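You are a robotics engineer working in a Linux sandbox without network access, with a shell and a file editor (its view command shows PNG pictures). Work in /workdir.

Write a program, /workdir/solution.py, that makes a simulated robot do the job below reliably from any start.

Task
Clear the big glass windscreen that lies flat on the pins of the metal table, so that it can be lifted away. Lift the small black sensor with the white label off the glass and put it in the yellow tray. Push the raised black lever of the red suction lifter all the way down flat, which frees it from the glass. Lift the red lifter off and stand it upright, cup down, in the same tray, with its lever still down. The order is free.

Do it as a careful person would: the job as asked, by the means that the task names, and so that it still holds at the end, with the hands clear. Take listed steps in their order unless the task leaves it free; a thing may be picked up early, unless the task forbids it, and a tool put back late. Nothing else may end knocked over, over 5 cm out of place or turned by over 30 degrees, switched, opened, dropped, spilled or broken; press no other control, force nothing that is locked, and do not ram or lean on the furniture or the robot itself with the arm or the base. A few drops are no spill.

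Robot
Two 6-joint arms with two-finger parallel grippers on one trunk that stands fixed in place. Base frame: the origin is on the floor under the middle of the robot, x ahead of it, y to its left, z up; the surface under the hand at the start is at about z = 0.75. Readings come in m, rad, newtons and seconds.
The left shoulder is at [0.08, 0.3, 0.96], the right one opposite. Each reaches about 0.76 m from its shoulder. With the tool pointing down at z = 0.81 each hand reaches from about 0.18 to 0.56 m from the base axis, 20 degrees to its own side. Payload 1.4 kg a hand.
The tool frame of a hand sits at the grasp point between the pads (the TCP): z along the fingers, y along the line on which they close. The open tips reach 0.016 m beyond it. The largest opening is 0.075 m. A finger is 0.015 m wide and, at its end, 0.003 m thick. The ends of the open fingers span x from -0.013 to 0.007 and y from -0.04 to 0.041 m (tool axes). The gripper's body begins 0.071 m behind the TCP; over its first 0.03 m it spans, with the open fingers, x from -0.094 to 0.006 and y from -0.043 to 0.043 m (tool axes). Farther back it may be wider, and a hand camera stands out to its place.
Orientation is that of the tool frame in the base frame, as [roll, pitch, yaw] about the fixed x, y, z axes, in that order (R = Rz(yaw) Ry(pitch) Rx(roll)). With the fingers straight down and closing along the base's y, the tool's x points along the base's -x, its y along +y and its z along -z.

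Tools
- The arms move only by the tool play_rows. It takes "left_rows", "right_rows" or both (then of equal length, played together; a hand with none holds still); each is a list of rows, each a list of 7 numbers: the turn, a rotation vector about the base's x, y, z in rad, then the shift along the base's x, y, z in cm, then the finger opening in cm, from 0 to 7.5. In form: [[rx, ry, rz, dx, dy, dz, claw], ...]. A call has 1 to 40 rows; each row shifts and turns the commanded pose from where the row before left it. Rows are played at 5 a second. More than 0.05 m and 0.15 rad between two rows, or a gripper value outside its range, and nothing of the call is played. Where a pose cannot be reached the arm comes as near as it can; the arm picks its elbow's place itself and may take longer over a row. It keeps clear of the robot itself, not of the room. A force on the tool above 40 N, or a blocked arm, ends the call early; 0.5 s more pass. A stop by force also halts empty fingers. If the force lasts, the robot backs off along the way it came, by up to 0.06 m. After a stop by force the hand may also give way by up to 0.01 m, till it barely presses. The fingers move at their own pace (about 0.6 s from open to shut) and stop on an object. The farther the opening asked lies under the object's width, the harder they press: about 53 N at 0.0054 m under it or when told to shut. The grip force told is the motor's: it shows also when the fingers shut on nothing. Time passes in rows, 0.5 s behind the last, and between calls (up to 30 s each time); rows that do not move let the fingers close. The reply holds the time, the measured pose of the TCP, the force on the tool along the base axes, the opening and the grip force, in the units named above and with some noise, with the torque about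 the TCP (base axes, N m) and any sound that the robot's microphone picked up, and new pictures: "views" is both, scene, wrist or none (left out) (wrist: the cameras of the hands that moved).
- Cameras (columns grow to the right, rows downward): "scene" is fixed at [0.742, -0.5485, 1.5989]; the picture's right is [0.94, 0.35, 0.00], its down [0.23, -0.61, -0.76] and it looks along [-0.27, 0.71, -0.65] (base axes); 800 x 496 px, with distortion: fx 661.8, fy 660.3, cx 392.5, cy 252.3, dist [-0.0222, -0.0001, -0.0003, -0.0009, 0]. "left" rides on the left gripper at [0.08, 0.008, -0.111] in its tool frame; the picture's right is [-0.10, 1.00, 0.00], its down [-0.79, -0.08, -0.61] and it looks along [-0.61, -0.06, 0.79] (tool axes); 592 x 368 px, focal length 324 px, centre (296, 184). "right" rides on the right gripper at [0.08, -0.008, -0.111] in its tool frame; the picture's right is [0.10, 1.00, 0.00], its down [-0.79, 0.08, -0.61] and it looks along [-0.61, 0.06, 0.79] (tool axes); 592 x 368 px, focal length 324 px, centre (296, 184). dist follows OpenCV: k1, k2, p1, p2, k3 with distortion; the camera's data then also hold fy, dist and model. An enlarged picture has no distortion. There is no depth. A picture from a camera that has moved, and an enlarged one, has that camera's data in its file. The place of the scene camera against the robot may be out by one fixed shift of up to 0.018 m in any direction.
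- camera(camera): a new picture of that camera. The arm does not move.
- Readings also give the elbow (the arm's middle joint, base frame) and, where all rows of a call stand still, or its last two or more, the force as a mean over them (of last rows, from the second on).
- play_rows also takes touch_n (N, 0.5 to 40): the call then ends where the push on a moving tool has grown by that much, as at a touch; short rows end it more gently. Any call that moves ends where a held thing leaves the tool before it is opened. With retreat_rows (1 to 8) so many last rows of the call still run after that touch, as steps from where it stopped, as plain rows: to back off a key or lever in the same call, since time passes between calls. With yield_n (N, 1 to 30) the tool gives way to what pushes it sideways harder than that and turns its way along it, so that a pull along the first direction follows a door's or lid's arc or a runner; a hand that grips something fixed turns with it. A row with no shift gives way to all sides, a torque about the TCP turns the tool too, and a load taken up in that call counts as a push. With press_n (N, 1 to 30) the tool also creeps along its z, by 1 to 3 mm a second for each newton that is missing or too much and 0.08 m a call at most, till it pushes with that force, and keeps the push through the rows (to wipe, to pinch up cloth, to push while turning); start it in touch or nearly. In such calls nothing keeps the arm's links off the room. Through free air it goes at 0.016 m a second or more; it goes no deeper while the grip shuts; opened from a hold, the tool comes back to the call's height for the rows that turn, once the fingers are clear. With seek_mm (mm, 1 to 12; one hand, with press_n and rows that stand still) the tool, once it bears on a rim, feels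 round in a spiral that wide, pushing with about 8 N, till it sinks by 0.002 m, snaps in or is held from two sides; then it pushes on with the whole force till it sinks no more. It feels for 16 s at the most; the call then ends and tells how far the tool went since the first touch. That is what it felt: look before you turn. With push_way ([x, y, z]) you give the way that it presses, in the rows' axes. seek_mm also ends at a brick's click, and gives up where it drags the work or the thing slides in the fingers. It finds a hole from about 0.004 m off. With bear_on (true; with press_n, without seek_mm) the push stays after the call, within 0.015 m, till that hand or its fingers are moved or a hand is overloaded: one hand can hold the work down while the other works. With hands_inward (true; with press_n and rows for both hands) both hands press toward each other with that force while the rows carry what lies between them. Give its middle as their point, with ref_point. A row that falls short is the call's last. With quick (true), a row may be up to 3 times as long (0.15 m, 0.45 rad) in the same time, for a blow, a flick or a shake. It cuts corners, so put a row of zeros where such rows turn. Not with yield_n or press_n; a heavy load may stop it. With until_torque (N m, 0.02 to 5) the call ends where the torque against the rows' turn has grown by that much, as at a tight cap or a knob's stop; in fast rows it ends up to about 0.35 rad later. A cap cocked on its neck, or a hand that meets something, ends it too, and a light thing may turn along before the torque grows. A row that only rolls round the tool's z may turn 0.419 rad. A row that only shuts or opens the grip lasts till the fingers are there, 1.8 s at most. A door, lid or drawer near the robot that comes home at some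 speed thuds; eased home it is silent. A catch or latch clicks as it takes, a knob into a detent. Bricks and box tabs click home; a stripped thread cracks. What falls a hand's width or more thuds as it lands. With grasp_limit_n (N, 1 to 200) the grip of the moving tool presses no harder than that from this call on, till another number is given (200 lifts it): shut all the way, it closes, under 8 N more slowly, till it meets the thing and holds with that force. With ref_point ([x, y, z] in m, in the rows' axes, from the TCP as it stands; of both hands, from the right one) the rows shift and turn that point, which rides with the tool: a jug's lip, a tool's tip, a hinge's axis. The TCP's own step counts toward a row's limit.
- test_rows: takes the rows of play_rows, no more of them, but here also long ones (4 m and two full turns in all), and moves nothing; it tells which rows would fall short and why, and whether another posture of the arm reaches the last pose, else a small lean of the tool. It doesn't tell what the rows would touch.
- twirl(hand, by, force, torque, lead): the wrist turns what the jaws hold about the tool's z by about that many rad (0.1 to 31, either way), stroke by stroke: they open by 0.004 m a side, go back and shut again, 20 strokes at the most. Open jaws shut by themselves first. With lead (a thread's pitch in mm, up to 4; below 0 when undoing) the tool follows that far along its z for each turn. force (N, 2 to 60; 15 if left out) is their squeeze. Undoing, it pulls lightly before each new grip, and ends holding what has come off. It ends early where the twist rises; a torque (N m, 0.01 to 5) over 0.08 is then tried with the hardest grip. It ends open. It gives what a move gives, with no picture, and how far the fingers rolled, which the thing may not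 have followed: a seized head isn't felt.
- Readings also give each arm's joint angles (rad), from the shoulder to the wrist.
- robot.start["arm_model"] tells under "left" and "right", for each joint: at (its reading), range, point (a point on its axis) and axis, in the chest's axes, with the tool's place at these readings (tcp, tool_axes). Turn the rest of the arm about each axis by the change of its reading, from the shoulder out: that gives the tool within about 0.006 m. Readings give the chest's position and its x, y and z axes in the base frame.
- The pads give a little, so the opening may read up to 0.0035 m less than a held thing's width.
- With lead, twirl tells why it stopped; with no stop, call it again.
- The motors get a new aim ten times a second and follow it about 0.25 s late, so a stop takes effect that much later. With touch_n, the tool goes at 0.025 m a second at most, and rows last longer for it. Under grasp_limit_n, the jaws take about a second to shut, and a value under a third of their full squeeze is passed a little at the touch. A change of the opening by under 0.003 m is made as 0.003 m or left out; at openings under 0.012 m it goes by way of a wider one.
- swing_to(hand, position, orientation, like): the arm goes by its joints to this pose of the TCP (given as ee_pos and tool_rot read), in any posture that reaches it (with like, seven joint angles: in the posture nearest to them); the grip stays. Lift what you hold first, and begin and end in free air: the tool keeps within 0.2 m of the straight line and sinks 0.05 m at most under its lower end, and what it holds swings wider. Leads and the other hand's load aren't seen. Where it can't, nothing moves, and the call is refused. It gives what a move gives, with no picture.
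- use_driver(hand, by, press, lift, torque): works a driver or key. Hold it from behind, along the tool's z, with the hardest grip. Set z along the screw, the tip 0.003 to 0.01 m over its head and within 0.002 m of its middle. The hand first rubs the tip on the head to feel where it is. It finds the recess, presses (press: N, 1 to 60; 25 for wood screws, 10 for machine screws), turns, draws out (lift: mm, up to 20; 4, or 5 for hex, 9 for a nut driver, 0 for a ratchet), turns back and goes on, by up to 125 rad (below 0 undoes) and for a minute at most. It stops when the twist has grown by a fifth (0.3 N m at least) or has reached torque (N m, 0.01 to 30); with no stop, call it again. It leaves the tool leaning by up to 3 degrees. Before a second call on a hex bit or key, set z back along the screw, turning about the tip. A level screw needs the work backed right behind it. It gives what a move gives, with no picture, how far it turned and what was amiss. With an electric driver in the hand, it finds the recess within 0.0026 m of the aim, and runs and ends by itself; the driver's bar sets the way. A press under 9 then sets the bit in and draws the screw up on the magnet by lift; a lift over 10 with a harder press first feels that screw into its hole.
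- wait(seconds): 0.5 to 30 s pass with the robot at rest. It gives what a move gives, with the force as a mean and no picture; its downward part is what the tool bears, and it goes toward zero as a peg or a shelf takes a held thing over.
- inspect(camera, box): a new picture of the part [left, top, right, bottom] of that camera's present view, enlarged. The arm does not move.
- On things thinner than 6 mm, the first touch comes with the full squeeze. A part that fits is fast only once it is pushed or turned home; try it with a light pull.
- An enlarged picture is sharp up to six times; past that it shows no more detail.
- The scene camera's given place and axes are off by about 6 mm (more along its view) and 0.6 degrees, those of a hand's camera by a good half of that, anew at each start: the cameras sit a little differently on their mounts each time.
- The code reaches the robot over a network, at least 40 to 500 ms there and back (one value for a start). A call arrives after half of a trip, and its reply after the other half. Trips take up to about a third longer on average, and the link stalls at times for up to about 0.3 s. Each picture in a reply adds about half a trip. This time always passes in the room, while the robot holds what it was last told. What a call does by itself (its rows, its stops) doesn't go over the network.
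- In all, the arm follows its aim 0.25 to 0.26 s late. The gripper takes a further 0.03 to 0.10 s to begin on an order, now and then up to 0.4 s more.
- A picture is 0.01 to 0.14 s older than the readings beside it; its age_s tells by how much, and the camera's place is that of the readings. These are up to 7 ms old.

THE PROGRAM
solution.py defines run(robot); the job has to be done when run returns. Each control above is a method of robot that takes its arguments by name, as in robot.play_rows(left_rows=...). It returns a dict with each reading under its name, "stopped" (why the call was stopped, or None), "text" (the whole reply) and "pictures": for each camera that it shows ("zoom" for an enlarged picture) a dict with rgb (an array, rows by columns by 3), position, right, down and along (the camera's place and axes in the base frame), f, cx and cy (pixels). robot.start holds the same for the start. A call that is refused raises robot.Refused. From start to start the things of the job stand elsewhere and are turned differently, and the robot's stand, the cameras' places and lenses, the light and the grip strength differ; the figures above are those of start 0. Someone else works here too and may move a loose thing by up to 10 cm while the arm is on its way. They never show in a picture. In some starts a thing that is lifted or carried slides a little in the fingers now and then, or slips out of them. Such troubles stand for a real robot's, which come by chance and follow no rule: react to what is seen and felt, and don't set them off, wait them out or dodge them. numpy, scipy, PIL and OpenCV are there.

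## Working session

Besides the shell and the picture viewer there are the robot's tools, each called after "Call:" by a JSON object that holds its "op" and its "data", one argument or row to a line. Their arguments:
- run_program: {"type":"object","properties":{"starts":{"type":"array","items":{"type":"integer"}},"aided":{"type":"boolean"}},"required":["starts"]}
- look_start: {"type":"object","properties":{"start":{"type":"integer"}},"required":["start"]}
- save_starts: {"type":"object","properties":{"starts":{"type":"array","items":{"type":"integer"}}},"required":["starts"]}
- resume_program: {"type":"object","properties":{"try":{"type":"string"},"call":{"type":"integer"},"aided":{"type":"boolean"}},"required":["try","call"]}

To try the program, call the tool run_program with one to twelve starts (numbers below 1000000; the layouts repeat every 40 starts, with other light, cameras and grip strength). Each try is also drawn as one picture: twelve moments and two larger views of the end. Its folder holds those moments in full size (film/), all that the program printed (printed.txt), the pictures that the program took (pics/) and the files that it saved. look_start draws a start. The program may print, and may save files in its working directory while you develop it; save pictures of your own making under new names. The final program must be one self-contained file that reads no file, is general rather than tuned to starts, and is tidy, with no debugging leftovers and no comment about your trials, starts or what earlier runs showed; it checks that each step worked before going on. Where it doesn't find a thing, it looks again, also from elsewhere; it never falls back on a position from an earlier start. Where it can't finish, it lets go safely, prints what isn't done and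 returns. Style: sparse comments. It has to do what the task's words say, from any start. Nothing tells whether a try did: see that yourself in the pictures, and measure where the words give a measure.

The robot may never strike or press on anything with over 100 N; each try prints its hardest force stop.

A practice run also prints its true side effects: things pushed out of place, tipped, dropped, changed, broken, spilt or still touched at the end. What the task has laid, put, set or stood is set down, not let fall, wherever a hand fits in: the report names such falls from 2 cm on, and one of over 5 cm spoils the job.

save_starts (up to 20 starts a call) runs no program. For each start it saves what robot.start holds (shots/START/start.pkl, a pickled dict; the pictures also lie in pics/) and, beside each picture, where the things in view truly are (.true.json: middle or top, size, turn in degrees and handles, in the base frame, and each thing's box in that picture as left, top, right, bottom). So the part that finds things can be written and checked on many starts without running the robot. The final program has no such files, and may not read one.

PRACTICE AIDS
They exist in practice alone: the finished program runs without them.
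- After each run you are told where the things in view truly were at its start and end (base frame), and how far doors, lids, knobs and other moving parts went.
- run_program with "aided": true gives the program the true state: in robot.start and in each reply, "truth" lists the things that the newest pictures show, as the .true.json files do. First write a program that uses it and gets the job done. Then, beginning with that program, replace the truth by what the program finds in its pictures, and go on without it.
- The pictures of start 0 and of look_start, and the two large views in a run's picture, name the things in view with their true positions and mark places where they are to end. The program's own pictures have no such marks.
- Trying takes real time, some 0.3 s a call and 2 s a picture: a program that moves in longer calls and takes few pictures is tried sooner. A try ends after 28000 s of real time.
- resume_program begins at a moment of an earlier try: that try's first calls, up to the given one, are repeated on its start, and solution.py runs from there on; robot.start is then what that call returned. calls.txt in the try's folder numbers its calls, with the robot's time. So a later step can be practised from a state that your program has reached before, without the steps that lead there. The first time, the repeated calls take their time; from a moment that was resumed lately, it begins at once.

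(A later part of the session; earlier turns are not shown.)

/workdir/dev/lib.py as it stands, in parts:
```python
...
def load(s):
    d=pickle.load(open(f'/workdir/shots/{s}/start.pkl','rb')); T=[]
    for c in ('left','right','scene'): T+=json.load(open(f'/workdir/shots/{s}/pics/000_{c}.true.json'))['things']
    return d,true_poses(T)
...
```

```bash
cd /workdir && cat dev/src/3_belief.py; cat dev/debug.py; cat dev/ev.sh; cat dev/build.sh
```

```text
# ---------------------------------------------------------------- what is known of the robot and the things

SIDES = ('left', 'right')
HAND_WEIGHT, HAND_MIDDLE = 11.0, (-0.044, 0, -0.105)
FLEX = np.array([0, 0, 0, 0.014, 0.024, 0])
UNSEEN = np.array([0.5 * DEG, 0.5 * DEG, 0.4, 0.06, 0.06, 0.001])
ASKEW, ADRIFT = 7 * DEG, np.array([0.3, 0.3, 0.4, 0.06, 0.06, 0.03])


def merit(fit):
    return fit.quality * fit.extent


class Belief:
    """A Kalman filter over the errors of the arms and cameras and the poses of the things."""

    def __init__(self, start):
        arm = np.r_[np.array([1, 1.2, 1.6, 4.5, 2.2, 2.6]) * DEG, [0.03] * 3, [0.45 * DEG] * 3, [0.0035] * 3]
        spreads = dict(left=arm, right=arm, scene=np.r_[[0.6 * DEG] * 3, [0.014] * 3],
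                       station=UNSEEN, lifter=UNSEEN, sensor=UNSEEN, tray=UNSEEN)
        ends = np.cumsum([len(s) for s in spreads.values()])
        self.part = {name: slice(end - len(s), end) for (name, s), end in zip(spreads.items(), ends)}
        self.x = np.zeros(ends[-1])
        self.P = np.diag(np.concatenate(list(spreads.values())) ** 2)
        self.anchor, self.base, self.mount, self.last_view = {}, {}, {}, {}
        for side in SIDES:
            q = self.last_view[side] = joint_angles(start, side)
            self.base[side] = arm_base(start, side)
            read = forward(self.base[side], q)[-1]
            self.mount[side] = inverse(read) @ given_pose(start['pictures'][side])
            self.absorb(lambda x: (position(self.frames(side, q, x=x)[-1]) - position(read)) / 0.005)
            self.absorb_fingertips(side, start)

    def droop(self, side, q, load):
        frames = forward(self.base[side], q)
        return FLEX * (HAND_WEIGHT * leverage(frames, HAND_MIDDLE) + load * leverage(frames, (0, 0, 0)))

    def frames(self, side, q, load=0.0, x=None):
        """Where the links truly are at the readings q."""
        error = (self.x if x is None else x)[..., self.part[side]]
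        base = shift(*np.moveaxis(error[..., 6:9], -1, 0)) @ self.base[side]
        return forward(base, q + error[..., :6] + self.droop(side, q, load))

    def readings(self, side, T, load=0.0):
        """The joint readings at which the tool truly has the pose T."""
        error = self.x[self.part[side]]
        q = backward(shift(*error[6:9]) @ self.base[side], T) - error[:6]
        return q - self.droop(side, q, load)

    def wrist_error(self, side):
        return self.x[self.part[side]][3]

    def camera(self, side, x=None):
        """A hand's camera in its tool frame."""
        return self.mount[side] @ twist((self.x if x is None else x)[..., self.part[side]][..., 9:])

    def scene_view(self, picture):
        return View(picture, lambda x: given_pose(picture) @ twist(x[..., self.part['scene']]))

    def hand_view(self, side, picture, q, load, free):
        joints = np.arange(6) + self.part[side].start
        self.P[joints, joints] += (0.12 * DEG) ** 2 * min(1, np.abs(q - self.last_view[side]).max())
        self.last_view[side] = q
        return View(picture, lambda x: self.frames(side, q, load, x)[-1] @ self.camera(side, x), free)

    def pose(self, name, x=None):
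        v = (self.x if x is None else x)[..., self.part[name]]
        return placed(twist(v) @ self.anchor[name], position(self.anchor[name]) + v[..., 3:])

    def put(self, name, T, spread=UNSEEN):
        part = self.part[name]
        self.anchor[name], self.x[part] = T, 0
        self.P[part, :] = self.P[:, part] = 0
        self.P[part, part] = np.diag(spread ** 2)

    def copy(self, name, to):
        new, old = self.part[to], self.part[name]
        self.anchor[to], self.x[new] = self.anchor[name], self.x[old]
        self.P[new, :] = self.P[old, :]
        self.P[:, new] = self.P[:, old]

    def linear(self, function, x):
        values = function(np.vstack([x, x + 1e-5 * np.eye(len(x))]))
        return values[0], (values[1:] - values[0]).T / 1e-5

    def absorb(self, residual, gate=np.inf):
        """Takes in a measurement whose residuals have unit variance, unless it is too surprising."""
        x = self.x
        for _ in range(3):
            value, H = self.linear(residual, x)
            value = value + H @ (self.x - x)
            weight = inverse(H @ self.P @ H.T + np.eye(len(value)))
            x = self.x - self.P @ H.T @ weight @ value
        if value @ weight @ value > gate:
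            return False
        self.x, self.P = x, self.P - self.P @ H.T @ weight @ H @ self.P
        return True

    def absorb_fingertips(self, side, reply):
        view, half = View(reply['pictures'][side], None), reply[side + '_gripper_width'] / 2 + 0.0015
        tips, seen = np.array([[0.0055, -half, 0.0155], [0.0055, half, 0.0155]]), fingertips(view.rgb, side)
        self.absorb(lambda x: (view.pixels(apply(inverse(self.camera(side, x)), tips)) - seen).reshape(len(x), 4), 25)

    # ------------------------------------------------------------ supports

    def station(self):
        """The frame of the fixture: under the lifter's first place, x leading across the glass."""
        T = self.pose('station')
        return shift(*position(T)[:2]) @ turn(Z, heading(T))

    def ground(self, support, x, y):
        if 'station' not in self.anchor:
            return np.where(np.hypot(x, y) > 0.35, LIFTER_SEAT, np.nan)
        across, along, _ = np.moveaxis(apply(inverse(self.station()), np.stack([x, y, 0 * x], -1)), -1, 0)
        if support == 'glass':
            return np.where((across > GLASS_EDGE - 0.02) & (across < 0.3) & (np.abs(along + 0.1) < 0.45),
                            glass_height(along), np.nan)
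        return np.where((across > -0.48) & (across < 0) & (np.abs(along) < 0.5), TABLE_TOP, np.nan)

    def over_tray(self, T):
        return 'tray' in self.anchor and (np.abs(position(inverse(self.pose('tray')) @ T)[:2]) < TRAY_HALF - 0.02).all()

    def support(self, name):
        if name not in self.anchor:
            return None
        T = self.pose(name)
        return 'glass' if T[Z, 3] > 0.88 else 'tray' if name != 'tray' and self.over_tray(T) else 'table'

    def stowed(self, name):
        return self.support(name) == 'tray' and tilt(self.pose(name)) < ASKEW

    def resting(self, thing, support, x, y, yaw):
        if support != 'glass':
            return shift(x, y, TABLE_TOP + TRAY_FLOOR * (thing is not TRAY and self.over_tray(shift(x, y)))) @ turn(Z, yaw)
        station = self.station() if 'station' in self.anchor else shift(x, y) @ turn(Z, yaw)
        across, along, _ = position(inverse(station) @ shift(x, y))
        slope = (glass_height(along + 0.001) - glass_height(along)) / 0.001
        return station @ shift(across, along, glass_height(along)) @ turn(X, slope) @ turn(Z, yaw - heading(station))

    # ------------------------------------------------------------ sightings

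    def fit(self, thing, view, T):
        """Fits the thing in the view, starting from its resting pose T."""
        seen = inverse(view.pose(self.x)) @ T
        _, H = self.linear(lambda x: untwist(inverse(seen) @ inverse(view.pose(x)) @ T), self.x)
        weights = inverse(np.linalg.cholesky(H @ self.P @ H.T + np.diag((UNSEEN * [2, 2, 1, 1, 1, 3]) ** 2)))
        return thing.fit(view, seen, lambda P: weights @ untwist(inverse(seen) @ P)) if seen[Z, 3] > 0.03 else Fit()

    def candidates(self, thing, view):
        """Resting poses, anywhere, at which the view may show the thing."""
        for support in ('table',) if thing is TRAY else ('glass', 'table') if thing.name in self.anchor else ('glass',):
            for x, y, yaw in search(thing, view, view.pose(self.x), lambda x, y: self.ground(support, x, y)):
                if thing.two_way:
                    expected = heading(self.pose(thing.name)) if thing.name in self.anchor else np.arctan2(y, x)
                    yaw += np.pi * np.round((expected - yaw) / np.pi)
                yield from (self.resting(thing, support, x, y, yaw) @ other for other in thing.lookalikes)

    def sight(self, thing, view, roam=True):
        """Takes in where the view shows the thing: at its last place or, with roam, anywhere. Returns whether it does."""
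        fit = self.fit(thing, view, self.pose(thing.name)) if thing.name in self.anchor else Fit()
        if roam and merit(fit) < 0.8:
            best = max((self.fit(thing, view, T) for T in self.candidates(thing, view)), key=merit, default=fit)
            fit = best if merit(best) > max(0.7, merit(fit) + 0.1) else fit
        if fit.quality < 0.55 or fit.extent < 0.2:
            return False
        Q, U = np.linalg.qr(fit.jacobian)
        floor = np.diag(np.r_[[0.3 * DEG] * 3, [0.0005 + 0.002 * fit.pose[Z, 3]] * 3] ** 2)
        whiten = inverse(np.linalg.cholesky(np.eye(6) + U @ floor @ U.T))

        def residual(x):
            return (untwist(inverse(view.pose(x) @ fit.pose) @ self.pose(thing.name, x)) @ U.T + Q.T @ fit.left) @ whiten.T

        if thing.name in self.anchor and self.absorb(residual, gate=30):
            return True
        if not roam or merit(fit) < 0.7:
            return False
        T = view.pose(self.x) @ fit.pose
        rest = self.resting(thing, 'glass' if T[Z, 3] > 0.88 else 'table', *position(T)[:2], heading(T))
        contents = {name: inverse(self.pose('tray')) @ self.pose(name) for name in BODIES
                    if thing is TRAY and self.support(name) == 'tray'}
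        self.put(thing.name, *((rest, UNSEEN) if tilt(inverse(rest) @ T) < ASKEW else (T, ADRIFT)))
        self.absorb(residual)
        for name, relative in contents.items():
            self.put(name, self.pose('tray') @ relative)
        if 'station' not in self.anchor and thing is LIFTER:
            self.copy('lifter', 'station')
        return True

    def hold(self, picture, side, hold):
        """The hold on the lifter, as the hand's camera shows it."""
        view, spread, fits = View(picture, None), np.r_[np.array([3, 8, 3]) * DEG, 0.008, 0.012, 0.008], []
        for slid in (0, -0.015, 0.015, -0.03, 0.03):
            expected = inverse(shift(y=slid) @ hold @ self.camera(side))
            fits.append(LIFTER.fit(view, expected, lambda P: untwist(inverse(expected) @ P) / spread))
            if merit(fits[-1]) > 0.9:
                break
        best = max(fits, key=merit)
        return inverse(self.camera(side) @ best.pose) if merit(best) > 0.5 else hold


# ================= development harness
import pickle, time, traceback
np.set_printoptions(precision=1, suppress=True, linewidth=200)
LOG, EVENTS, TRUTH, NOW = [], [], {}, {'n': 0, 't': 0}
def ev(*a):
    EVENTS.append('%3d %5.1f ' % (NOW['n'], NOW['t']) + ' '.join(map(str, a)))
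class Spy:
    def __init__(s, robot): s.robot, s.start, s.Refused = robot, robot.start, robot.Refused; s.take(robot.start)
    def take(s, r):
        NOW['t'] = r.get('time_s', NOW['t'])
        for t in r.get('truth') or []: TRUTH[t['name']] = {**TRUTH.get(t['name'], {}), **t}
    def __getattr__(s, name):
        def call(**k):
            r = getattr(s.robot, name)(**k); NOW['n'] += 1; s.take(r)
            j = NOW.get('job')
            LOG.append(dict(n=NOW['n'], name=name, reply=r, args=k, arms=j and {a.side: dict(load=a.load, held=a.held, hold=a.hold, goal=a.goal.copy(), aim=a.aim.copy(), trim=a.trim.copy()) for a in j.arms}))
            if 'heard' in r['text']: ev('   ', [x for x in r['text'].split('\n') if 'heard' in x])
            if r.get('stopped'): ev('   STOP', r['stopped'])
            return r
        return call
def true_pose(name):
    t = TRUTH.get({'lifter': 'suction lifter', 'tray': 'kit tray', 'sensor': 'rain sensor'}[name])
    if not t or 'centre' not in t: return None
    c = np.array(t['centre']); yaw = t['yaw'] + (90 if name == 'lifter' else 0)
    return c, yaw, t.get('tilt')
def err(b, name):
    t = true_pose(name)
    if t is None or name not in b.anchor: return ''
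    T = b.pose(name) @ shift(z={'lifter': 0.0485, 'tray': 0.0175, 'sensor': 0.011}[name]); m = 360 if name == 'sensor' else 180
    return 'err ' + str(np.r_[1000 * (position(T) - t[0]), (heading(T) / DEG - t[1] + m / 2) % m - m / 2].round().astype(int))
def wrap(cls, name, after):
    f = getattr(cls, name)
    def g(s, *a, **k):
        r = f(s, *a, **k); after(s, r, *a, **k); return r
    setattr(cls, name, g)
def lean_of(T): return np.degrees(np.arccos(-T[2, 2]))
wrap(Belief, 'fit', lambda s, r, *a: NOW.setdefault('q', []).append('%.2f/%.1f' % (r.quality, r.extent)))
_sight = Belief.sight
def sight(s, thing, view, roam=True):
    rel = lambda: position(inverse(view.pose(s.x)) @ s.pose(thing.name)) if thing.name in s.anchor else np.full(3, np.nan)
    NOW['q'] = []; a = rel(); anchor = s.anchor.get(thing.name); r = _sight(s, thing, view, roam); b = rel()
    ev('    sight', thing.name, 'scene' if view.f > 450 else 'hand', 'ok' if r else 'MISS', 'NEW' * (s.anchor.get(thing.name) is not anchor), ' '.join(NOW['q'][:4]), 'd', 1000 * (b - a), 'range %.2f' % np.linalg.norm(b), err(s, thing.name)); return r
Belief.sight = sight
_hold = Belief.hold
def hold(s, view, side, h):
    r = _hold(s, view, side, h); v = untwist(h @ inverse(r)); ev('    hold', 'MISS' * (r is h), v[:3] / DEG, v[3:] * 1000); return r
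Belief.hold = hold
_lever = lever_angle
def lever_angle(*a):
    r = _lever(*a); ev('    lever seen %.0f' % (r / DEG), 'true', TRUTH.get('red lifter lever', {}).get('now')); return r
def state(a): return 'miss %s lean %.0f q %s' % ((1000 * a.miss()).round().astype(int), lean_of(a.tool()), np.array2string(a.q, precision=2))
wrap(Job, 'travel', lambda s, r, a, q: ev('  travel', a.side, state(a), held_err(a), things()))
wrap(Arm, 'settle', lambda a, r, *x, **k: ev('  settle', (1000 * a.miss()).round().astype(int), 'trim', a.trim / DEG))
def in_tray(name):
    t, y = true_pose(name), true_pose('tray')
    if not t or not y or t[0][2] > 0.9: return ''
    return ' tray' + str((1000 * position(inverse(shift(*y[0]) @ turn(Z, y[1] * DEG)) @ shift(*t[0]))[:2]).round().astype(int))
def held_err(a):
    if not a.held or not true_pose(a.held): return ''
    return 'HELD' + str((1000 * (position(a.tool() @ inverse(a.hold) @ shift(z={'lifter': 0.0485, 'sensor': 0.011}[a.held])) - true_pose(a.held)[0])).round().astype(int))
def things(): return ' '.join('%s %s y%.0f t%s%s' % (n[0], (1000 * t[0]).round().astype(int), t[1], t[2], in_tray(n)) for n in ('sensor', 'lifter') for t in [true_pose(n)] if t)
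wrap(Arm, 'slide', lambda a, r, *x, **k: ev('  slide', (1000 * a.miss()).round().astype(int), (1000 * position(a.tool())).round().astype(int), held_err(a), things(), TRUTH.get('red lifter lever', {}).get('now', '')))
wrap(Arm, 'grip', lambda a, r, c: ev('  grip', c, a.width, things()))
def announce(name):
    f = getattr(Job, name)
    def g(s, *a, **k):
        p = a[0] if a and isinstance(a[0], Plan) else None
        ev(name.upper(), *(['cost %.1f' % p.cost, p.arm and 'lean %.0f' % lean_of(p.stages[1])] if p else [x.name for x in a if hasattr(x, 'name')]))
        try: return f(s, *a, **k)
        except Setback as e: ev('SETBACK in', name, e); raise
    setattr(Job, name, g)
for _n in ('fetch_sensor', 'drag_sensor', 'place_sensor', 'push_lever', 'fetch_lifter', 'place_lifter', 'approach', 'look', 'find'): announce(_n)
def planned(s, r, plan, thing):
    if plan.arm.held:
        T = inverse(s.belief.pose('tray')) @ r[1] @ inverse(plan.arm.hold)
        ev('  spot', (1000 * position(T)).round().astype(int), 'yaw %.0f tilt %.0f' % (heading(T) / DEG, tilt(T) / DEG), 'tray', err(s.belief, 'tray'))
wrap(Job, 'approach', planned)
def run(robot):
    t0 = time.process_time()
    try:
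        job = NOW['job'] = Job(Spy(robot)); job.run()
    except Exception:
        print(traceback.format_exc()[-900:]); ev(traceback.format_exc())
    b = NOW['job'].belief
    for s in SIDES: ev(s, b.x[b.part[s]][:6] / DEG, b.x[b.part[s]][6:9] * 1000, b.x[b.part[s]][9:12] / DEG, b.x[b.part[s]][12:] * 1000)
    print('calls', NOW['n'], 'time', NOW['t'], 'cpu %.0f' % (time.process_time() - t0))
    open('events.txt', 'w').write('\n'.join(EVENTS) + '\n'); pickle.dump([robot.start] + LOG, open('log.pkl', 'wb'))
#!/bin/sh
grep -v "lever seen\|settle" /workdir/runs/$1/events.txt | sed 's/  */ /g; s/; the commanded.*//' | if [ -z "$3" ]; then sed 's/ l \[[^]]*\] y[-0-9]* t[-0-9None]*//'; else sed 's/ s \[[^]]*\] y[-0-9]* t[-0-9None]*//'; fi | cut -c1-150 | awk -v a=${2%-*} -v b=${2#*-} '$1>=a && $1<=b'
#!/bin/sh
cd /workdir; cat dev/src/*.py > solution.py
[ "$1" = final ] || cat dev/debug.py >> solution.py
python3 -c "import solution" && wc -l solution.py
```

```bash
cd /workdir && ls runs | tail -12; dev/ev.sh 027_start0 90-135
```

```text
021_start35
022_start35
023_start35
024_start35
025_start35
026_start0
027_start0
027_start1
027_start13
027_start27
027_start34
027_start35
 93 189.8 grip 0.048 0.048 s [784 -43 980] y12 t4 tray[30 7]
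 94 192.8 slide [ 1 -1 -2] [362 60 864] s [784 -43 980] y12 t4 tray[30 7] -0.0
 94 192.8 LOOK lifter
 95 195.2 travel left miss [ 0 1 -1] lean 67 q [-1.23 0.48 1.95 0.11 -1.1 0.66] s [784 -43 980] y12 t4 tray[30 7]
 96 195.2 sight lifter hand ok 0.97/1.0 d [1.5 0.2 3.5] range 0.24 err [ 3 4 1 -1]
 96 195.2 sight sensor hand MISS -3.29/1.0 d [0. 0. 0.] range 0.57 err [ 8 0 -1 0]
 96 195.2 FETCH_SENSOR
 96 195.2 LOOK sensor
 98 213.7 travel left miss [-1 1 4] lean 84 q [-0.44 0.98 0.48 0.1 -0.29 -1.78] s [784 -43 980] y12 t4 tray[30 7]
 99 213.7 sight sensor hand ok 1.03/1.0 d [ 1.4 -0.1 6.7] range 0.24 err [ 9 0 -2 0]
 99 213.7 APPROACH cost 12.3 lean 74
100 216.6 grip 0 0.0 s [784 -43 980] y12 t4 tray[30 7]
102 230.3 travel left miss [0 0 1] lean 81 q [-0.43 1.18 0.38 0.05 0.25 1.57] s [784 -43 980] y12 t4 tray[30 7]
103 230.3 sight sensor hand ok NEW -2.16/1.0 0.96/1.0 -0.02/1.0 -0.03/1.0 d [ 7.8 2.4 13.3] range 0.20 err [ 10 -14 1 0]
104 234.9 STOP stopped in row 7 (left hand): the force on the tool passed its limit at 40 N (the readings are from after the stop)
105 235.6 SETBACK in approach the left arm was stopped (stopped in row 7 (left hand): the force on the tool passed its limit at 40 N (the readings are
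105 235.6 SETBACK in fetch_sensor the left arm was stopped (stopped in row 7 (left hand): the force on the tool passed its limit at 40 N (the readings
105 235.6 FETCH_SENSOR
105 235.6 LOOK sensor
109 264.3 travel right miss [2 1 3] lean 49 q [ 0.27 0.85 0.4 1.1 -0.08 1.77] s [785 -43 980] y12 t4 tray[30 7]
110 264.3 sight sensor hand ok -1.69/1.0 0.98/1.0 -0.12/1.0 -0.57/1.0 d [ -0.7 -13.6 0.7] range 0.30 err [12 -7 0 0]
110 264.3 SETBACK in fetch_sensor the right arm cannot get at the sensor
110 264.3 FETCH_SENSOR
110 264.3 LOOK sensor
111 271.6 travel right miss [2 1 3] lean 49 q [ 0.27 0.85 0.4 1.1 -0.08 1.77] s [785 -43 980] y12 t4 tray[30 7]
112 271.6 sight sensor hand ok 0.99/1.0 d [ 0.3 -0.7 0.7] range 0.30 err [12 -6 0 0]
112 271.6 SETBACK in fetch_sensor the right arm cannot get at the sensor
112 271.6 FETCH_SENSOR
112 271.6 LOOK sensor
113 276.1 travel right miss [2 1 2] lean 49 q [ 0.27 0.85 0.4 1.1 -0.08 1.77] s [785 -43 980] y12 t4 tray[30 7]
114 276.1 sight sensor hand ok 0.99/1.0 d [-0.1 -0.3 0.6] range 0.30 err [12 -6 0 0]
114 276.1 SETBACK in fetch_sensor the right arm cannot get at the sensor
114 276.1 FETCH_SENSOR
114 276.1 LOOK sensor
115 280.8 travel right miss [2 1 2] lean 49 q [ 0.27 0.85 0.4 1.1 -0.08 1.77] s [785 -43 980] y12 t4 tray[30 7]
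116 280.8 sight sensor hand ok 0.98/1.0 d [ 0.1 -0.2 0.6] range 0.30 err [12 -6 0 0]
116 280.8 SETBACK in fetch_sensor the right arm cannot get at the sensor
116 280.8 FETCH_SENSOR
116 280.8 LOOK sensor
118 298.0 travel right miss [ 2 -2 2] lean 89 q [ 0.5 0.79 0.86 -0. 0.29 -1.68] s [785 -43 980] y12 t4 tray[30 7]
119 298.0 sight sensor hand ok 1.02/1.0 d [ 0.2 3.8 -1.4] range 0.29 err [10 -7 0 0]
119 298.0 SETBACK in fetch_sensor the right arm cannot get at the sensor
119 298.0 FETCH_SENSOR
119 298.0 LOOK sensor
120 302.8 travel right miss [ 2 -2 1] lean 89 q [ 0.5 0.79 0.86 -0. 0.29 -1.68] s [785 -43 980] y12 t4 tray[30 7]
121 302.8 sight sensor hand ok 1.01/1.0 d [0.7 0.3 0. ] range 0.29 err [11 -7 0 0]
121 302.8 SETBACK in fetch_sensor the right arm cannot get at the sensor
121 302.8 FETCH_SENSOR
121 302.8 LOOK sensor
122 307.5 travel right miss [2 0 1] lean 89 q [ 0.51 0.79 0.86 -0. 0.29 -1.68] s [785 -43 980] y12 t4 tray[30 7]
123 307.5 sight sensor hand ok 1.01/1.0 d [-0.1 0.4 0.1] range 0.29 err [10 -7 0 0]
123 307.5 SETBACK in fetch_sensor the right arm cannot get at the sensor
123 307.5 FETCH_SENSOR
123 307.5 LOOK sensor
124 314.0 travel right miss [ 4 -1 -4] lean 73 q [ 0.39 0.72 0.81 0.39 -0.05 -1.77] s [785 -43 980] y12 t4 tray[30 7]
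125 314.0 sight sensor hand ok 1.03/1.0 d [-0. -0.4 -0.7] range 0.29 err [10 -7 0 0]
125 314.0 SETBACK in fetch_sensor the right arm cannot get at the sensor
128 326.2 sight tray scene ok 1.00/1.0 d [0.1 0.3 0.9] range 1.13 err [-3 2 1 0]
128 326.2 sight sensor scene ok 1.06/1.0 d [-0.5 -1.5 2.8] range 0.82 err [10 -6 0 0]
128 326.2 sight lifter scene ok 1.00/0.9 d [ 1.5 -1.2 1.3] range 1.11 err [-4 0 1 -1]
128 326.2 left [-0.5 0.2 -0.2 6. -1.4 -0.3] [23.3 4.9 -4.3] [ 0.1 0. -0.3] [-0.6 -1.3 -8.8]
128 326.2 right [-0.6 -1.1 0.4 -3.6 -1. -0.8] [-14.5 -3.1 0.2] [ 0.1 -0.6 -0. ] [1.7 1. 8.7]
```

```bash
cd /workdir && cat dev/pics.py; python3 - <<'E'
import pickle,numpy as np
np.set_printoptions(precision=3,suppress=True,linewidth=200)
L=pickle.load(open('runs/027_start0/log.pkl','rb'))
for e in L[1:]:
    if 101<=e['n']<=106:
        r=e['reply']; print(e['n'],e['name'],r.get('left_ee_pos'),r.get('left_joint angles'),r.get('left_force'),r.get('left_elbow'),r.get('stopped'))
        if e['n']==104:
            print(np.array(e['args']['left_rows'])); print(r['text']); print(e['arms']['left'])
E
python3 dev/pics.py 027_start0 103
```

```text
import pickle,sys
from PIL import Image,ImageDraw
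L=pickle.load(open(f'runs/{sys.argv[1]}/log.pkl','rb')); ns=list(map(int,sys.argv[2:]))
ims=[(e['n'],p['rgb']) for e in L[1:] for p in e['reply'].get('pictures',{}).values() if not ns or e['n'] in ns]
c=3 if len(ims)>4 else 2; w,h=(533,331) if c==3 else (740,460)
M=Image.new('RGB',(w*c,h*((len(ims)+c-1)//c)))
for i,(n,r) in enumerate(ims):
    a=Image.fromarray(r).resize((w,h),Image.LANCZOS); ImageDraw.Draw(a).text((5,5),str(n),fill=(0,255,0),font_size=20); M.paste(a,(w*(i%c),h*(i//c)))
M.save('/tmp/p.png')
101 play_rows [0.7241, 0.0096, 1.112] [0.405, 0.995, 0.0, 0.572, 0.042, 1.543, 0.007] [-13.4, 5.4, -4.9] [0.2819, 0.2052, 1.1038] None
102 play_rows [0.7518, -0.02, 1.0516] [0.435, 1.18, 0.0, 0.623, -0.187, 1.318, -1.573] [-6.7, 2.9, 0.7] [0.3002, 0.189, 1.0599] None
103 camera None None None None None
104 play_rows [0.7514, -0.0303, 1.052] [0.452, 1.225, 0.0, 0.546, -0.173, 1.344, -1.576] [-7.0, 3.6, -3.7] [0.301, 0.1829, 1.0489] stopped in row 7 (left hand): the force on the tool passed its limit at 40 N (the readings are from after the stop); the commanded pose is now the measured one
[[-0.001  0.002  0.006  0.05  -0.064  0.329  0.   ]
 [-0.003  0.002  0.003  0.034 -0.247  0.087  0.   ]
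 [-0.003  0.002  0.001  0.019 -0.243  0.078  0.   ]
 [-0.002  0.002  0.001  0.018 -0.213  0.068  0.   ]
 [-0.001  0.     0.001  0.014 -0.187  0.066  0.   ]
 [-0.     0.     0.001  0.013 -0.157  0.057  0.   ]
 [-0.     0.     0.     0.006 -0.082  0.03   0.   ]
 [-0.     0.     0.001 -0.056 -0.117  0.04   0.   ]
 [ 0.    -0.     0.     0.     0.     0.     0.   ]]
time_s: 234.9
left_ee_pos: [0.7514, -0.0303, 1.052]
left_tool_rot: [1.599, 0.002, 0.89]
left_force: [-7.0, 3.6, -3.7]
left_ft_torque: [0.04, 0.11, -0.05]
left_gripper_width: 0.0
left_grasp_force: 0.1
left_joint angles: [0.452, 1.225, 0.0, 0.546, -0.173, 1.344, -1.576]
left_elbow: [0.301, 0.1829, 1.0489]
right_ee_pos: [0.2834, -0.5823, 1.1264]
right_tool_rot: [-3.135, 1.291, 2.243]
right_force: [0.8, -0.7, -0.2]
right_ft_torque: [-0.01, 0.0, 0.01]
right_gripper_width: 0.0749
right_grasp_force: 0.0
right_joint angles: [-0.899, -0.503, 0.0, 2.14, 0.213, 1.576, 0.0]
right_elbow: [-0.0071, -0.216, 1.1911]
left joints allow a turn about the tool's z of: [0.349, -0.524]
chest position: [-0.0, 0.0, 0.96]
chest axes: [[1.0, 0.0, 0.0], [0.0, 1.0, 0.0], [0.0, 0.0, 1.0]]
stops so far: 1, the hardest at 40 N
stopped in row 7 (left hand): the force on the tool passed its limit at 40 N (the readings are from after the stop); the commanded pose is now the measured one
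{'load': 0.0, 'held': None, 'hold': array([[1., 0., 0., 0.],
       [0., 1., 0., 0.],
       [0., 0., 1., 0.],
       [0., 0., 0., 1.]]), 'goal': array([-0.458,  1.283,  0.162,  0.172,  0.221,  1.57 ]), 'aim': array([-0.439,  1.193,  0.387,  0.05 ,  0.256,  1.581]), 'trim': array([-0.,  0., -0., -0., -0.,  0.])}
105 swing_to [0.7538, -0.0304, 1.0388] [0.452, 1.253, 0.0, 0.531, -0.168, 1.342, -1.576] [12.2, -5.4, -0.7] [0.304, 0.182, 1.0429] None
106 play_rows [0.6411, 0.4483, 1.1638] [-0.232, 0.365, 0.0, 1.342, 0.026, 1.45, -0.787] [9.1, 3.0, 3.0] [0.1709, 0.3261, 1.207] None
```

Call:
{"op": "run_program", "data": {
  "starts": [2,4,8,11,12,14,15,17,18,19,20,21],
  "aided": true
}}

```text
start 2: the program ran to its end; ended at 336 s after 135 calls; force stops 0; side effects: none; picture: runs/028_start2/film.png
truly, at the start (base frame, m): rain sensor middle [0.689, -0.125, 0.982], turned 113.0 degrees; kit tray top [0.306, 0.012, 0.754], turned -8.0 degrees; red lifter lever middle [0.554, 0.056, 1.014], turned to 51.9 degrees (shut 0.0, open 52.0); suction lifter middle [0.57, 0.056, 1.005], turned -90.0 degrees; near stop roller middle [0.444, -0.24, 0.901], turned to 0.0 degrees (shut 0.0, open 360.0); kit tray middle [0.306, 0.012, 0.767], turned -8.0 degrees; far stop roller middle [0.444, -0.61, 0.901], turned to 0.0 degrees (shut 0.0, open 360.0)
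truly, at the end (base frame, m): rain sensor middle [0.246, -0.012, 0.765], turned -176.0 degrees; kit tray top [0.308, 0.011, 0.754], turned -8.0 degrees; red lifter lever middle [0.312, 0.013, 0.791], turned to -0.0 degrees (shut 0.0, open 52.0); suction lifter middle [0.339, 0.013, 0.802], turned -90.0 degrees; far stop roller middle [0.444, -0.61, 0.901], turned to 0.0 degrees (shut 0.0, open 360.0); near stop roller middle [0.444, -0.24, 0.901], turned to 0.0 degrees (shut 0.0, open 360.0)
truly, parts that move: red lifter lever turns from 0 (shut) to 52 (open) degrees: 51.9 at the start, 0 to 51.9 on the way, -0 at the end; near stop roller turns from 0 (shut) to 360 (open) degrees: 0 at the start, 0 to 0 on the way, 0 at the end; far stop roller turns from 0 (shut) to 360 (open) degrees: 0 at the start, 0 to 0 on the way, 0 at the end
Done.
calls 135 time 335.6 cpu 44

start 4: the program ran to its end; ended at 253 s after 111 calls; force stops 0; side effects: none; picture: runs/028_start4/film.png
truly, at the start (base frame, m): rain sensor middle [0.413, -0.598, 0.984], turned -34.0 degrees; kit tray top [0.395, -0.04, 0.754], turned -51.0 degrees; red lifter lever middle [0.503, -0.352, 1.014], turned to 51.9 degrees (shut 0.0, open 52.0); suction lifter middle [0.513, -0.364, 1.005], turned -135.0 degrees; kit tray middle [0.395, -0.04, 0.767], turned -51.0 degrees
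truly, at the end (base frame, m): rain sensor middle [0.449, -0.075, 0.765], turned -51.0 degrees; kit tray top [0.397, -0.039, 0.754], turned -51.0 degrees; red lifter lever middle [0.353, -0.036, 0.791], turned to -0.0 degrees (shut 0.0, open 52.0); suction lifter middle [0.377, -0.023, 0.802], turned -62.0 degrees; near stop roller middle [0.215, -0.484, 0.901], turned to 0.0 degrees (shut 0.0, open 360.0); black-edged windscreen middle [0.483, -0.899, 0.937], turned 135.0 degrees; far stop roller middle [-0.047, -0.745, 0.901], turned to 0.0 degrees (shut 0.0, open 360.0)
truly, parts that move: red lifter lever turns from 0 (shut) to 52 (open) degrees: 51.9 at the start, -0 to 51.9 on the way, -0 at the end; far stop roller turns from 0 (shut) to 360 (open) degrees: 0 at the start, 0 to 0 on the way, 0 at the end; glass feeler slides from 0 (shut) to 25 (open) mm: 10.8 at the start, 10.8 to 10.8 on the way, 10.8 at the end; near stop roller turns from 0 (shut) to 360 (open) degrees: 0 at the start, 0 to 0 on the way, 0 at the end
Done.
calls 111 time 251.8 cpu 25

start 8: the program ran to its end; ended at 556 s after 352 calls; force stops 0; side effects: lifter is still touched; picture: runs/028_start8/film.png
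truly, at the start (base frame, m): rain sensor middle [0.637, -0.07, 0.981], turned 150.0 degrees; red lifter lever middle [0.654, 0.106, 1.014], turned to 51.9 degrees (shut 0.0, open 52.0); suction lifter middle [0.67, 0.106, 1.005], turned -90.0 degrees; near stop roller middle [0.544, -0.19, 0.901], turned to 0.0 degrees (shut 0.0, open 360.0); kit tray middle [0.393, 0.033, 0.767], turned 79.0 degrees; far stop roller middle [0.544, -0.56, 0.901], turned to 0.0 degrees (shut 0.0, open 360.0); glass feeler middle [0.79, 0.42, 0.88], slid to 0.0108 (shut 0.0, open 0.025)
truly, at the end (base frame, m): red lifter lever middle [0.368, -0.222, 0.833], turned to -0.0 degrees (shut 0.0, open 52.0); suction lifter middle [0.389, -0.239, 0.845], turned -129.0 degrees; near stop roller middle [0.544, -0.19, 0.901], turned to 0.0 degrees (shut 0.0, open 360.0); kit tray middle [0.397, 0.026, 0.767], turned 80.0 degrees; far stop roller middle [0.544, -0.56, 0.901], turned to 0.0 degrees (shut 0.0, open 360.0)
truly, parts that move: red lifter lever turns from 0 (shut) to 52 (open) degrees: 51.9 at the start, -0 to 51.9 on the way, -0 at the end; near stop roller turns from 0 (shut) to 360 (open) degrees: 0 at the start, 0 to 0 on the way, 0 at the end; far stop roller turns from 0 (shut) to 360 (open) degrees: 0 at the start, 0 to 0 on the way, 0 at the end; glass feeler slides from 0 (shut) to 25 (open) mm: 10.8 at the start, 10.8 to 10.8 on the way, 10.8 at the end
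Setback: the tray is nowhere to be seen.
Setback: the tray has moved, or what the hand holds.
Setback: the left arm finds no view of the tray.
Setback: the left arm finds no view of the tray.
Setback: the left arm finds no view of the tray.
Setback: the left arm finds no view of the tray.
Setback: the left arm finds no view of the tray.
Setback: the left arm finds no view of the tray.
Setback: the left arm finds no view of the tray.
Setback: the tray is nowhere to be seen.
Setback: the left arm finds no view of the tray.
Setback: the left arm finds no view of the tray.
Setback: the lifter met something on its way down.
Setback: the left arm finds no view of the tray.
Setback: the left arm finds no view of the tray.
Setback: the left arm finds no view of the tray.
Setback: the left arm finds no view of the tray.
Setback: the tray was not where it was expected.
Setback: the left arm finds no view of the tray.
Setback: the left arm finds no view of the tray.
Setback: the tray is nowhere to be seen.
Not done: the lifter does not stand in the tray; the sensor leaves no room for the lifter
calls 352 time 555.4 cpu 75

start 11: the program ran to its end; ended at 326 s after 153 calls; force stops 0; side effects: none; picture: runs/028_start11/film.png
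truly, at the start (base frame, m): rain sensor middle [0.636, -0.149, 0.985], turned 173.0 degrees; kit tray top [0.364, 0.184, 0.754], turned 158.0 degrees; red lifter lever middle [0.604, 0.106, 1.014], turned to 51.9 degrees (shut 0.0, open 52.0); suction lifter middle [0.62, 0.106, 1.005], turned -90.0 degrees; near stop roller middle [0.494, -0.19, 0.901], turned to 0.0 degrees (shut 0.0, open 360.0); kit tray middle [0.364, 0.184, 0.767], turned 158.0 degrees
truly, at the end (base frame, m): rain sensor middle [0.297, 0.186, 0.765], turned -22.0 degrees; kit tray top [0.367, 0.185, 0.754], turned 158.0 degrees; red lifter lever middle [0.376, 0.172, 0.791], turned to -0.0 degrees (shut 0.0, open 52.0); suction lifter middle [0.401, 0.181, 0.802], turned -70.0 degrees
truly, parts that move: red lifter lever turns from 0 (shut) to 52 (open) degrees: 51.9 at the start, -0 to 51.9 on the way, -0 at the end; near stop roller turns from 0 (shut) to 360 (open) degrees: 0 at the start, 0 to 0 on the way, 0 at the end; glass feeler slides from 0 (shut) to 25 (open) mm: 10.8 at the start, 10.8 to 10.8 on the way, 10.8 at the end
Done.
calls 153 time 325.8 cpu 32

start 12: the program ran to its end; ended at 563 s after 222 calls; force stops 0; side effects: none; picture: runs/028_start12/film.png
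truly, at the start (base frame, m): rain sensor middle [0.698, -0.09, 0.982], turned 139.0 degrees; kit tray top [0.439, -0.052, 0.754], turned 59.0 degrees; red lifter lever middle [0.654, 0.106, 1.014], turned to 51.9 degrees (shut 0.0, open 52.0); suction lifter middle [0.67, 0.106, 1.005], turned -90.0 degrees; near stop roller middle [0.544, -0.19, 0.901], turned to 0.0 degrees (shut 0.0, open 360.0); kit tray middle [0.439, -0.052, 0.767], turned 59.0 degrees; far stop roller middle [0.544, -0.56, 0.901], turned to 0.0 degrees (shut 0.0, open 360.0); glass feeler middle [0.79, 0.42, 0.88], slid to 0.0108 (shut 0.0, open 0.025)
truly, at the end (base frame, m): rain sensor middle [0.698, -0.09, 0.982], turned 139.0 degrees; kit tray top [0.441, -0.054, 0.754], turned 59.0 degrees; red lifter lever middle [0.412, -0.071, 0.791], turned to -0.0 degrees (shut 0.0, open 52.0); suction lifter middle [0.436, -0.085, 0.802], turned -120.0 degrees; far stop roller middle [0.544, -0.56, 0.901], turned to 0.0 degrees (shut 0.0, open 360.0)
truly, parts that move: red lifter lever turns from 0 (shut) to 52 (open) degrees: 51.9 at the start, -0 to 51.9 on the way, -0 at the end; near stop roller turns from 0 (shut) to 360 (open) degrees: 0 at the start, -33 to 0 on the way, -24 at the end; far stop roller turns from 0 (shut) to 360 (open) degrees: 0 at the start, 0 to 0 on the way, 0 at the end; glass feeler slides from 0 (shut) to 25 (open) mm: 10.8 at the start, 10.8 to 10.8 on the way, 10.8 at the end
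Setback: the lifter was not where it was expected.
Setback: the lifter was not where it was expected.
Setback: the lifter was not where it was expected.
Setback: the tray was not where it was expected.
Setback: the tray was not where it was expected.
Setback: the tray was not where it was expected.
Setback: the tray was not where it was expected.
Setback: the tray was not where it was expected.
Setback: the tray was not where it was expected.
Setback: the tray was not where it was expected.
Not done: the sensor does not stand in the tray
calls 222 time 562.5 cpu 86

start 14: the program ran to its end; ended at 385 s after 155 calls; force stops 0; side effects: none; picture: runs/028_start14/film.png
truly, at the start (base frame, m): rain sensor middle [0.74, -0.12, 0.984], turned -125.0 degrees; kit tray top [0.387, 0.025, 0.754], turned 39.0 degrees; red lifter lever middle [0.604, 0.106, 1.014], turned to 51.9 degrees (shut 0.0, open 52.0); suction lifter middle [0.62, 0.106, 1.005], turned -90.0 degrees; near stop roller middle [0.494, -0.19, 0.901], turned to 0.0 degrees (shut 0.0, open 360.0); far stop roller middle [0.494, -0.56, 0.901], turned to 0.0 degrees (shut 0.0, open 360.0); kit tray middle [0.387, 0.025, 0.767], turned 39.0 degrees
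truly, at the end (base frame, m): rain sensor middle [0.322, 0.014, 0.765], turned 26.0 degrees; kit tray top [0.388, 0.023, 0.754], turned 39.0 degrees; red lifter lever middle [0.396, 0.045, 0.791], turned to -0.0 degrees (shut 0.0, open 52.0); suction lifter middle [0.418, 0.03, 0.802], turned -125.0 degrees; far stop roller middle [0.494, -0.56, 0.901], turned to 0.0 degrees (shut 0.0, open 360.0)
truly, parts that move: red lifter lever turns from 0 (shut) to 52 (open) degrees: 51.9 at the start, 0 to 51.9 on the way, -0 at the end; near stop roller turns from 0 (shut) to 360 (open) degrees: 0 at the start, 0 to 0 on the way, 0 at the end; far stop roller turns from 0 (shut) to 360 (open) degrees: 0 at the start, 0 to 0 on the way, 0 at the end; glass feeler slides from 0 (shut) to 25 (open) mm: 10.8 at the start, 10.8 to 10.8 on the way, 10.8 at the end
Done.
calls 155 time 384.9 cpu 48

start 15: the program ran to its end; ended at 356 s after 124 calls; force stops 0; side effects: lifter tipped; lifter on the floor; picture: runs/028_start15/film.png
truly, at the start (base frame, m): rain sensor middle [0.72, -0.096, 0.985], turned 116.0 degrees; kit tray top [0.473, 0.181, 0.754], turned -43.0 degrees; red lifter lever middle [0.654, 0.156, 1.014], turned to 51.9 degrees (shut 0.0, open 52.0); suction lifter middle [0.67, 0.156, 1.005], turned -90.0 degrees; kit tray middle [0.473, 0.181, 0.767], turned -43.0 degrees; near stop roller middle [0.544, -0.14, 0.901], turned to 0.0 degrees (shut 0.0, open 360.0); far stop roller middle [0.544, -0.51, 0.901], turned to 0.0 degrees (shut 0.0, open 360.0); glass feeler middle [0.79, 0.47, 0.88], slid to 0.0108 (shut 0.0, open 0.025)
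truly, at the end (base frame, m): rain sensor middle [0.411, 0.206, 0.765], turned 144.0 degrees; kit tray top [0.473, 0.181, 0.754], turned -44.0 degrees; red lifter lever middle [0.262, -0.455, 0.061], turned to 0.8 degrees (shut 0.0, open 52.0); suction lifter middle [0.265, -0.458, 0.032], turned 44.0 degrees; near stop roller middle [0.544, -0.14, 0.901], turned to 0.0 degrees (shut 0.0, open 360.0); kit tray middle [0.473, 0.181, 0.767], turned -44.0 degrees
truly, parts that move: red lifter lever turns from 0 (shut) to 52 (open) degrees: 51.9 at the start, 0 to 51.9 on the way, 0.8 at the end; near stop roller turns from 0 (shut) to 360 (open) degrees: 0 at the start, 0 to 0 on the way, 0 at the end; far stop roller turns from 0 (shut) to 360 (open) degrees: 0 at the start, 0 to 0 on the way, 0 at the end; glass feeler slides from 0 (shut) to 25 (open) mm: 10.8 at the start, 10.8 to 10.8 on the way, 10.8 at the end
Setback: the left arm finds no clear way.
Setback: the left arm finds no clear way.
Setback: the left arm finds no clear way.
Setback: the left arm finds no clear way.
Setback: the left arm finds no clear way.
Setback: the left arm finds no clear way.
Setback: the left arm finds no clear way.
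Setback: the left arm finds no clear way.
Setback: the left arm finds no clear way.
Setback: the left arm finds no clear way.
Not done: the lifter does not stand in the tray
calls 124 time 356.0 cpu 245

start 17: the program ran to its end; ended at 1070 s after 293 calls; force stops 0; side effects: sensor tipped; sensor on the floor; sensor was dropped, not set down; picture: runs/028_start17/film.png
truly, at the start (base frame, m): rain sensor middle [0.461, -0.607, 0.983], turned 92.0 degrees; kit tray top [0.217, -0.251, 0.754], turned 152.0 degrees; red lifter lever middle [0.538, -0.388, 1.014], turned to 51.9 degrees (shut 0.0, open 52.0); suction lifter middle [0.548, -0.399, 1.005], turned -135.0 degrees; near stop roller middle [0.25, -0.519, 0.901], turned to 0.0 degrees (shut 0.0, open 360.0); far stop roller middle [-0.011, -0.781, 0.901], turned to 0.0 degrees (shut 0.0, open 360.0); kit tray middle [0.217, -0.251, 0.767], turned 152.0 degrees
truly, at the end (base frame, m): red lifter lever middle [0.253, -0.233, 0.791], turned to -0.0 degrees (shut 0.0, open 52.0); suction lifter middle [0.245, -0.259, 0.802], turned 162.0 degrees; near stop roller middle [0.25, -0.519, 0.901], turned to 0.0 degrees (shut 0.0, open 360.0); far stop roller middle [-0.011, -0.781, 0.901], turned to 0.0 degrees (shut 0.0, open 360.0); black-edged windscreen middle [0.519, -0.934, 0.937], turned 135.0 degrees
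truly, parts that move: red lifter lever turns from 0 (shut) to 52 (open) degrees: 51.9 at the start, 0 to 51.9 on the way, -0 at the end; near stop roller turns from 0 (shut) to 360 (open) degrees: 0 at the start, 0 to 0 on the way, 0 at the end; far stop roller turns from 0 (shut) to 360 (open) degrees: 0 at the start, 0 to 0 on the way, 0 at the end; glass feeler slides from 0 (shut) to 25 (open) mm: 10.8 at the start, 10.8 to 10.8 on the way, 10.8 at the end
Setback: the right arm finds no clear way.
Setback: the sensor is nowhere to be seen.
Setback: the sensor is nowhere to be seen.
Setback: the sensor is nowhere to be seen.
Not done: the sensor does not stand in the tray
calls 293 time 1069.0 cpu 194

start 18: the program ran to its end; ended at 368 s after 177 calls; force stops 0; side effects: none; picture: runs/028_start18/film.png
truly, at the start (base frame, m): rain sensor middle [0.665, -0.066, 0.984], turned -28.0 degrees; kit tray top [0.364, -0.087, 0.754], turned -93.0 degrees; red lifter lever middle [0.654, 0.156, 1.014], turned to 51.9 degrees (shut 0.0, open 52.0); suction lifter middle [0.67, 0.156, 1.005], turned -90.0 degrees; near stop roller middle [0.544, -0.14, 0.901], turned to 0.0 degrees (shut 0.0, open 360.0); kit tray middle [0.364, -0.087, 0.767], turned -93.0 degrees; far stop roller middle [0.544, -0.51, 0.901], turned to 0.0 degrees (shut 0.0, open 360.0)
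truly, at the end (base frame, m): rain sensor middle [0.389, -0.144, 0.765], turned 84.0 degrees; kit tray top [0.362, -0.085, 0.754], turned -93.0 degrees; red lifter lever middle [0.329, -0.067, 0.791], turned to -0.0 degrees (shut 0.0, open 52.0); suction lifter middle [0.354, -0.058, 0.802], turned -71.0 degrees; far stop roller middle [0.544, -0.51, 0.901], turned to 0.0 degrees (shut 0.0, open 360.0)
truly, parts that move: red lifter lever turns from 0 (shut) to 52 (open) degrees: 51.9 at the start, -0 to 51.9 on the way, -0 at the end; near stop roller turns from 0 (shut) to 360 (open) degrees: 0 at the start, 0 to 0 on the way, 0 at the end; far stop roller turns from 0 (shut) to 360 (open) degrees: 0 at the start, 0 to 0 on the way, 0 at the end; glass feeler slides from 0 (shut) to 25 (open) mm: 10.8 at the start, 10.8 to 10.8 on the way, 10.8 at the end
Setback: the lifter met something on its way down.
Done.
calls 177 time 367.3 cpu 58

start 19: the program ran to its end; ended at 348 s after 144 calls; force stops 0; side effects: none; picture: runs/028_start19/film.png
truly, at the start (base frame, m): rain sensor middle [0.748, -0.179, 0.982], turned 18.0 degrees; kit tray top [0.32, -0.093, 0.754], turned -112.0 degrees; red lifter lever middle [0.604, 0.006, 1.014], turned to 51.9 degrees (shut 0.0, open 52.0); suction lifter middle [0.62, 0.006, 1.005], turned -90.0 degrees; near stop roller middle [0.494, -0.29, 0.901], turned to 0.0 degrees (shut 0.0, open 360.0); kit tray middle [0.32, -0.093, 0.767], turned -112.0 degrees; glass feeler middle [0.74, 0.32, 0.88], slid to 0.0108 (shut 0.0, open 0.025)
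truly, at the end (base frame, m): rain sensor middle [0.327, -0.154, 0.765], turned 68.0 degrees; kit tray top [0.322, -0.093, 0.754], turned -112.0 degrees; red lifter lever middle [0.301, -0.064, 0.791], turned to -0.0 degrees (shut 0.0, open 52.0); suction lifter middle [0.328, -0.065, 0.802], turned -93.0 degrees; far stop roller middle [0.494, -0.66, 0.901], turned to 0.0 degrees (shut 0.0, open 360.0); near stop roller middle [0.494, -0.29, 0.901], turned to 0.0 degrees (shut 0.0, open 360.0)
truly, parts that move: red lifter lever turns from 0 (shut) to 52 (open) degrees: 51.9 at the start, 0 to 51.9 on the way, -0 at the end; near stop roller turns from 0 (shut) to 360 (open) degrees: 0 at the start, 0 to 0 on the way, 0 at the end; glass feeler slides from 0 (shut) to 25 (open) mm: 10.8 at the start, 10.8 to 10.8 on the way, 10.8 at the end; far stop roller turns from 0 (shut) to 360 (open) degrees: 0 at the start, 0 to 0 on the way, 0 at the end
Setback: the right arm finds no clear way.
Done.
calls 144 time 348.2 cpu 58

start 20: the program ran to its end; ended at 322 s after 146 calls; force stops 0; side effects: none; picture: runs/028_start20/film.png
truly, at the start (base frame, m): rain sensor middle [0.694, -0.126, 0.978], turned 102.0 degrees; red lifter lever middle [0.604, 0.006, 1.014], turned to 51.9 degrees (shut 0.0, open 52.0); suction lifter middle [0.62, 0.006, 1.005], turned -90.0 degrees; near stop roller middle [0.494, -0.29, 0.901], turned to 0.0 degrees (shut 0.0, open 360.0); kit tray middle [0.298, -0.07, 0.767], turned -109.0 degrees; far stop roller middle [0.494, -0.66, 0.901], turned to 0.0 degrees (shut 0.0, open 360.0)
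truly, at the end (base frame, m): rain sensor middle [0.35, -0.022, 0.765], turned 58.0 degrees; kit tray top [0.299, -0.065, 0.754], turned -109.0 degrees; red lifter lever middle [0.272, -0.113, 0.791], turned to -0.0 degrees (shut 0.0, open 52.0); suction lifter middle [0.284, -0.089, 0.802], turned -26.0 degrees; far stop roller middle [0.494, -0.66, 0.901], turned to 0.0 degrees (shut 0.0, open 360.0); near stop roller middle [0.494, -0.29, 0.901], turned to 0.0 degrees (shut 0.0, open 360.0)
truly, parts that move: red lifter lever turns from 0 (shut) to 52 (open) degrees: 51.9 at the start, 0 to 51.9 on the way, -0 at the end; near stop roller turns from 0 (shut) to 360 (open) degrees: 0 at the start, 0 to 0 on the way, 0 at the end; far stop roller turns from 0 (shut) to 360 (open) degrees: 0 at the start, 0 to 0 on the way, 0 at the end; glass feeler slides from 0 (shut) to 25 (open) mm: 10.8 at the start, 10.8 to 10.8 on the way, 10.8 at the end
Done.
calls 146 time 322.0 cpu 39

start 21: the program ran to its end; ended at 238 s after 118 calls; force stops 0; side effects: none; picture: runs/028_start21/film.png
truly, at the start (base frame, m): rain sensor middle [0.665, -0.111, 0.983], turned -140.0 degrees; kit tray top [0.391, -0.076, 0.754], turned 140.0 degrees; red lifter lever middle [0.704, 0.106, 1.014], turned to 51.9 degrees (shut 0.0, open 52.0); suction lifter middle [0.72, 0.106, 1.005], turned -90.0 degrees; near stop roller middle [0.594, -0.19, 0.901], turned to 0.0 degrees (shut 0.0, open 360.0); kit tray middle [0.391, -0.076, 0.767], turned 140.0 degrees; far stop roller middle [0.594, -0.56, 0.901], turned to 0.0 degrees (shut 0.0, open 360.0)
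truly, at the end (base frame, m): rain sensor middle [0.364, -0.014, 0.765], turned 143.0 degrees; kit tray top [0.392, -0.078, 0.754], turned 140.0 degrees; red lifter lever middle [0.403, -0.081, 0.791], turned to -0.0 degrees (shut 0.0, open 52.0); suction lifter middle [0.412, -0.107, 0.802], turned -162.0 degrees; far stop roller middle [0.594, -0.56, 0.901], turned to 0.0 degrees (shut 0.0, open 360.0)
truly, parts that move: red lifter lever turns from 0 (shut) to 52 (open) degrees: 51.9 at the start, -0 to 51.9 on the way, -0 at the end; near stop roller turns from 0 (shut) to 360 (open) degrees: 0 at the start, 0 to 0 on the way, 0 at the end; far stop roller turns from 0 (shut) to 360 (open) degrees: 0 at the start, 0 to 0 on the way, 0 at the end; glass feeler slides from 0 (shut) to 25 (open) mm: 10.8 at the start, 10.8 to 10.8 on the way, 10.8 at the end
Done.
calls 118 time 237.9 cpu 17
```

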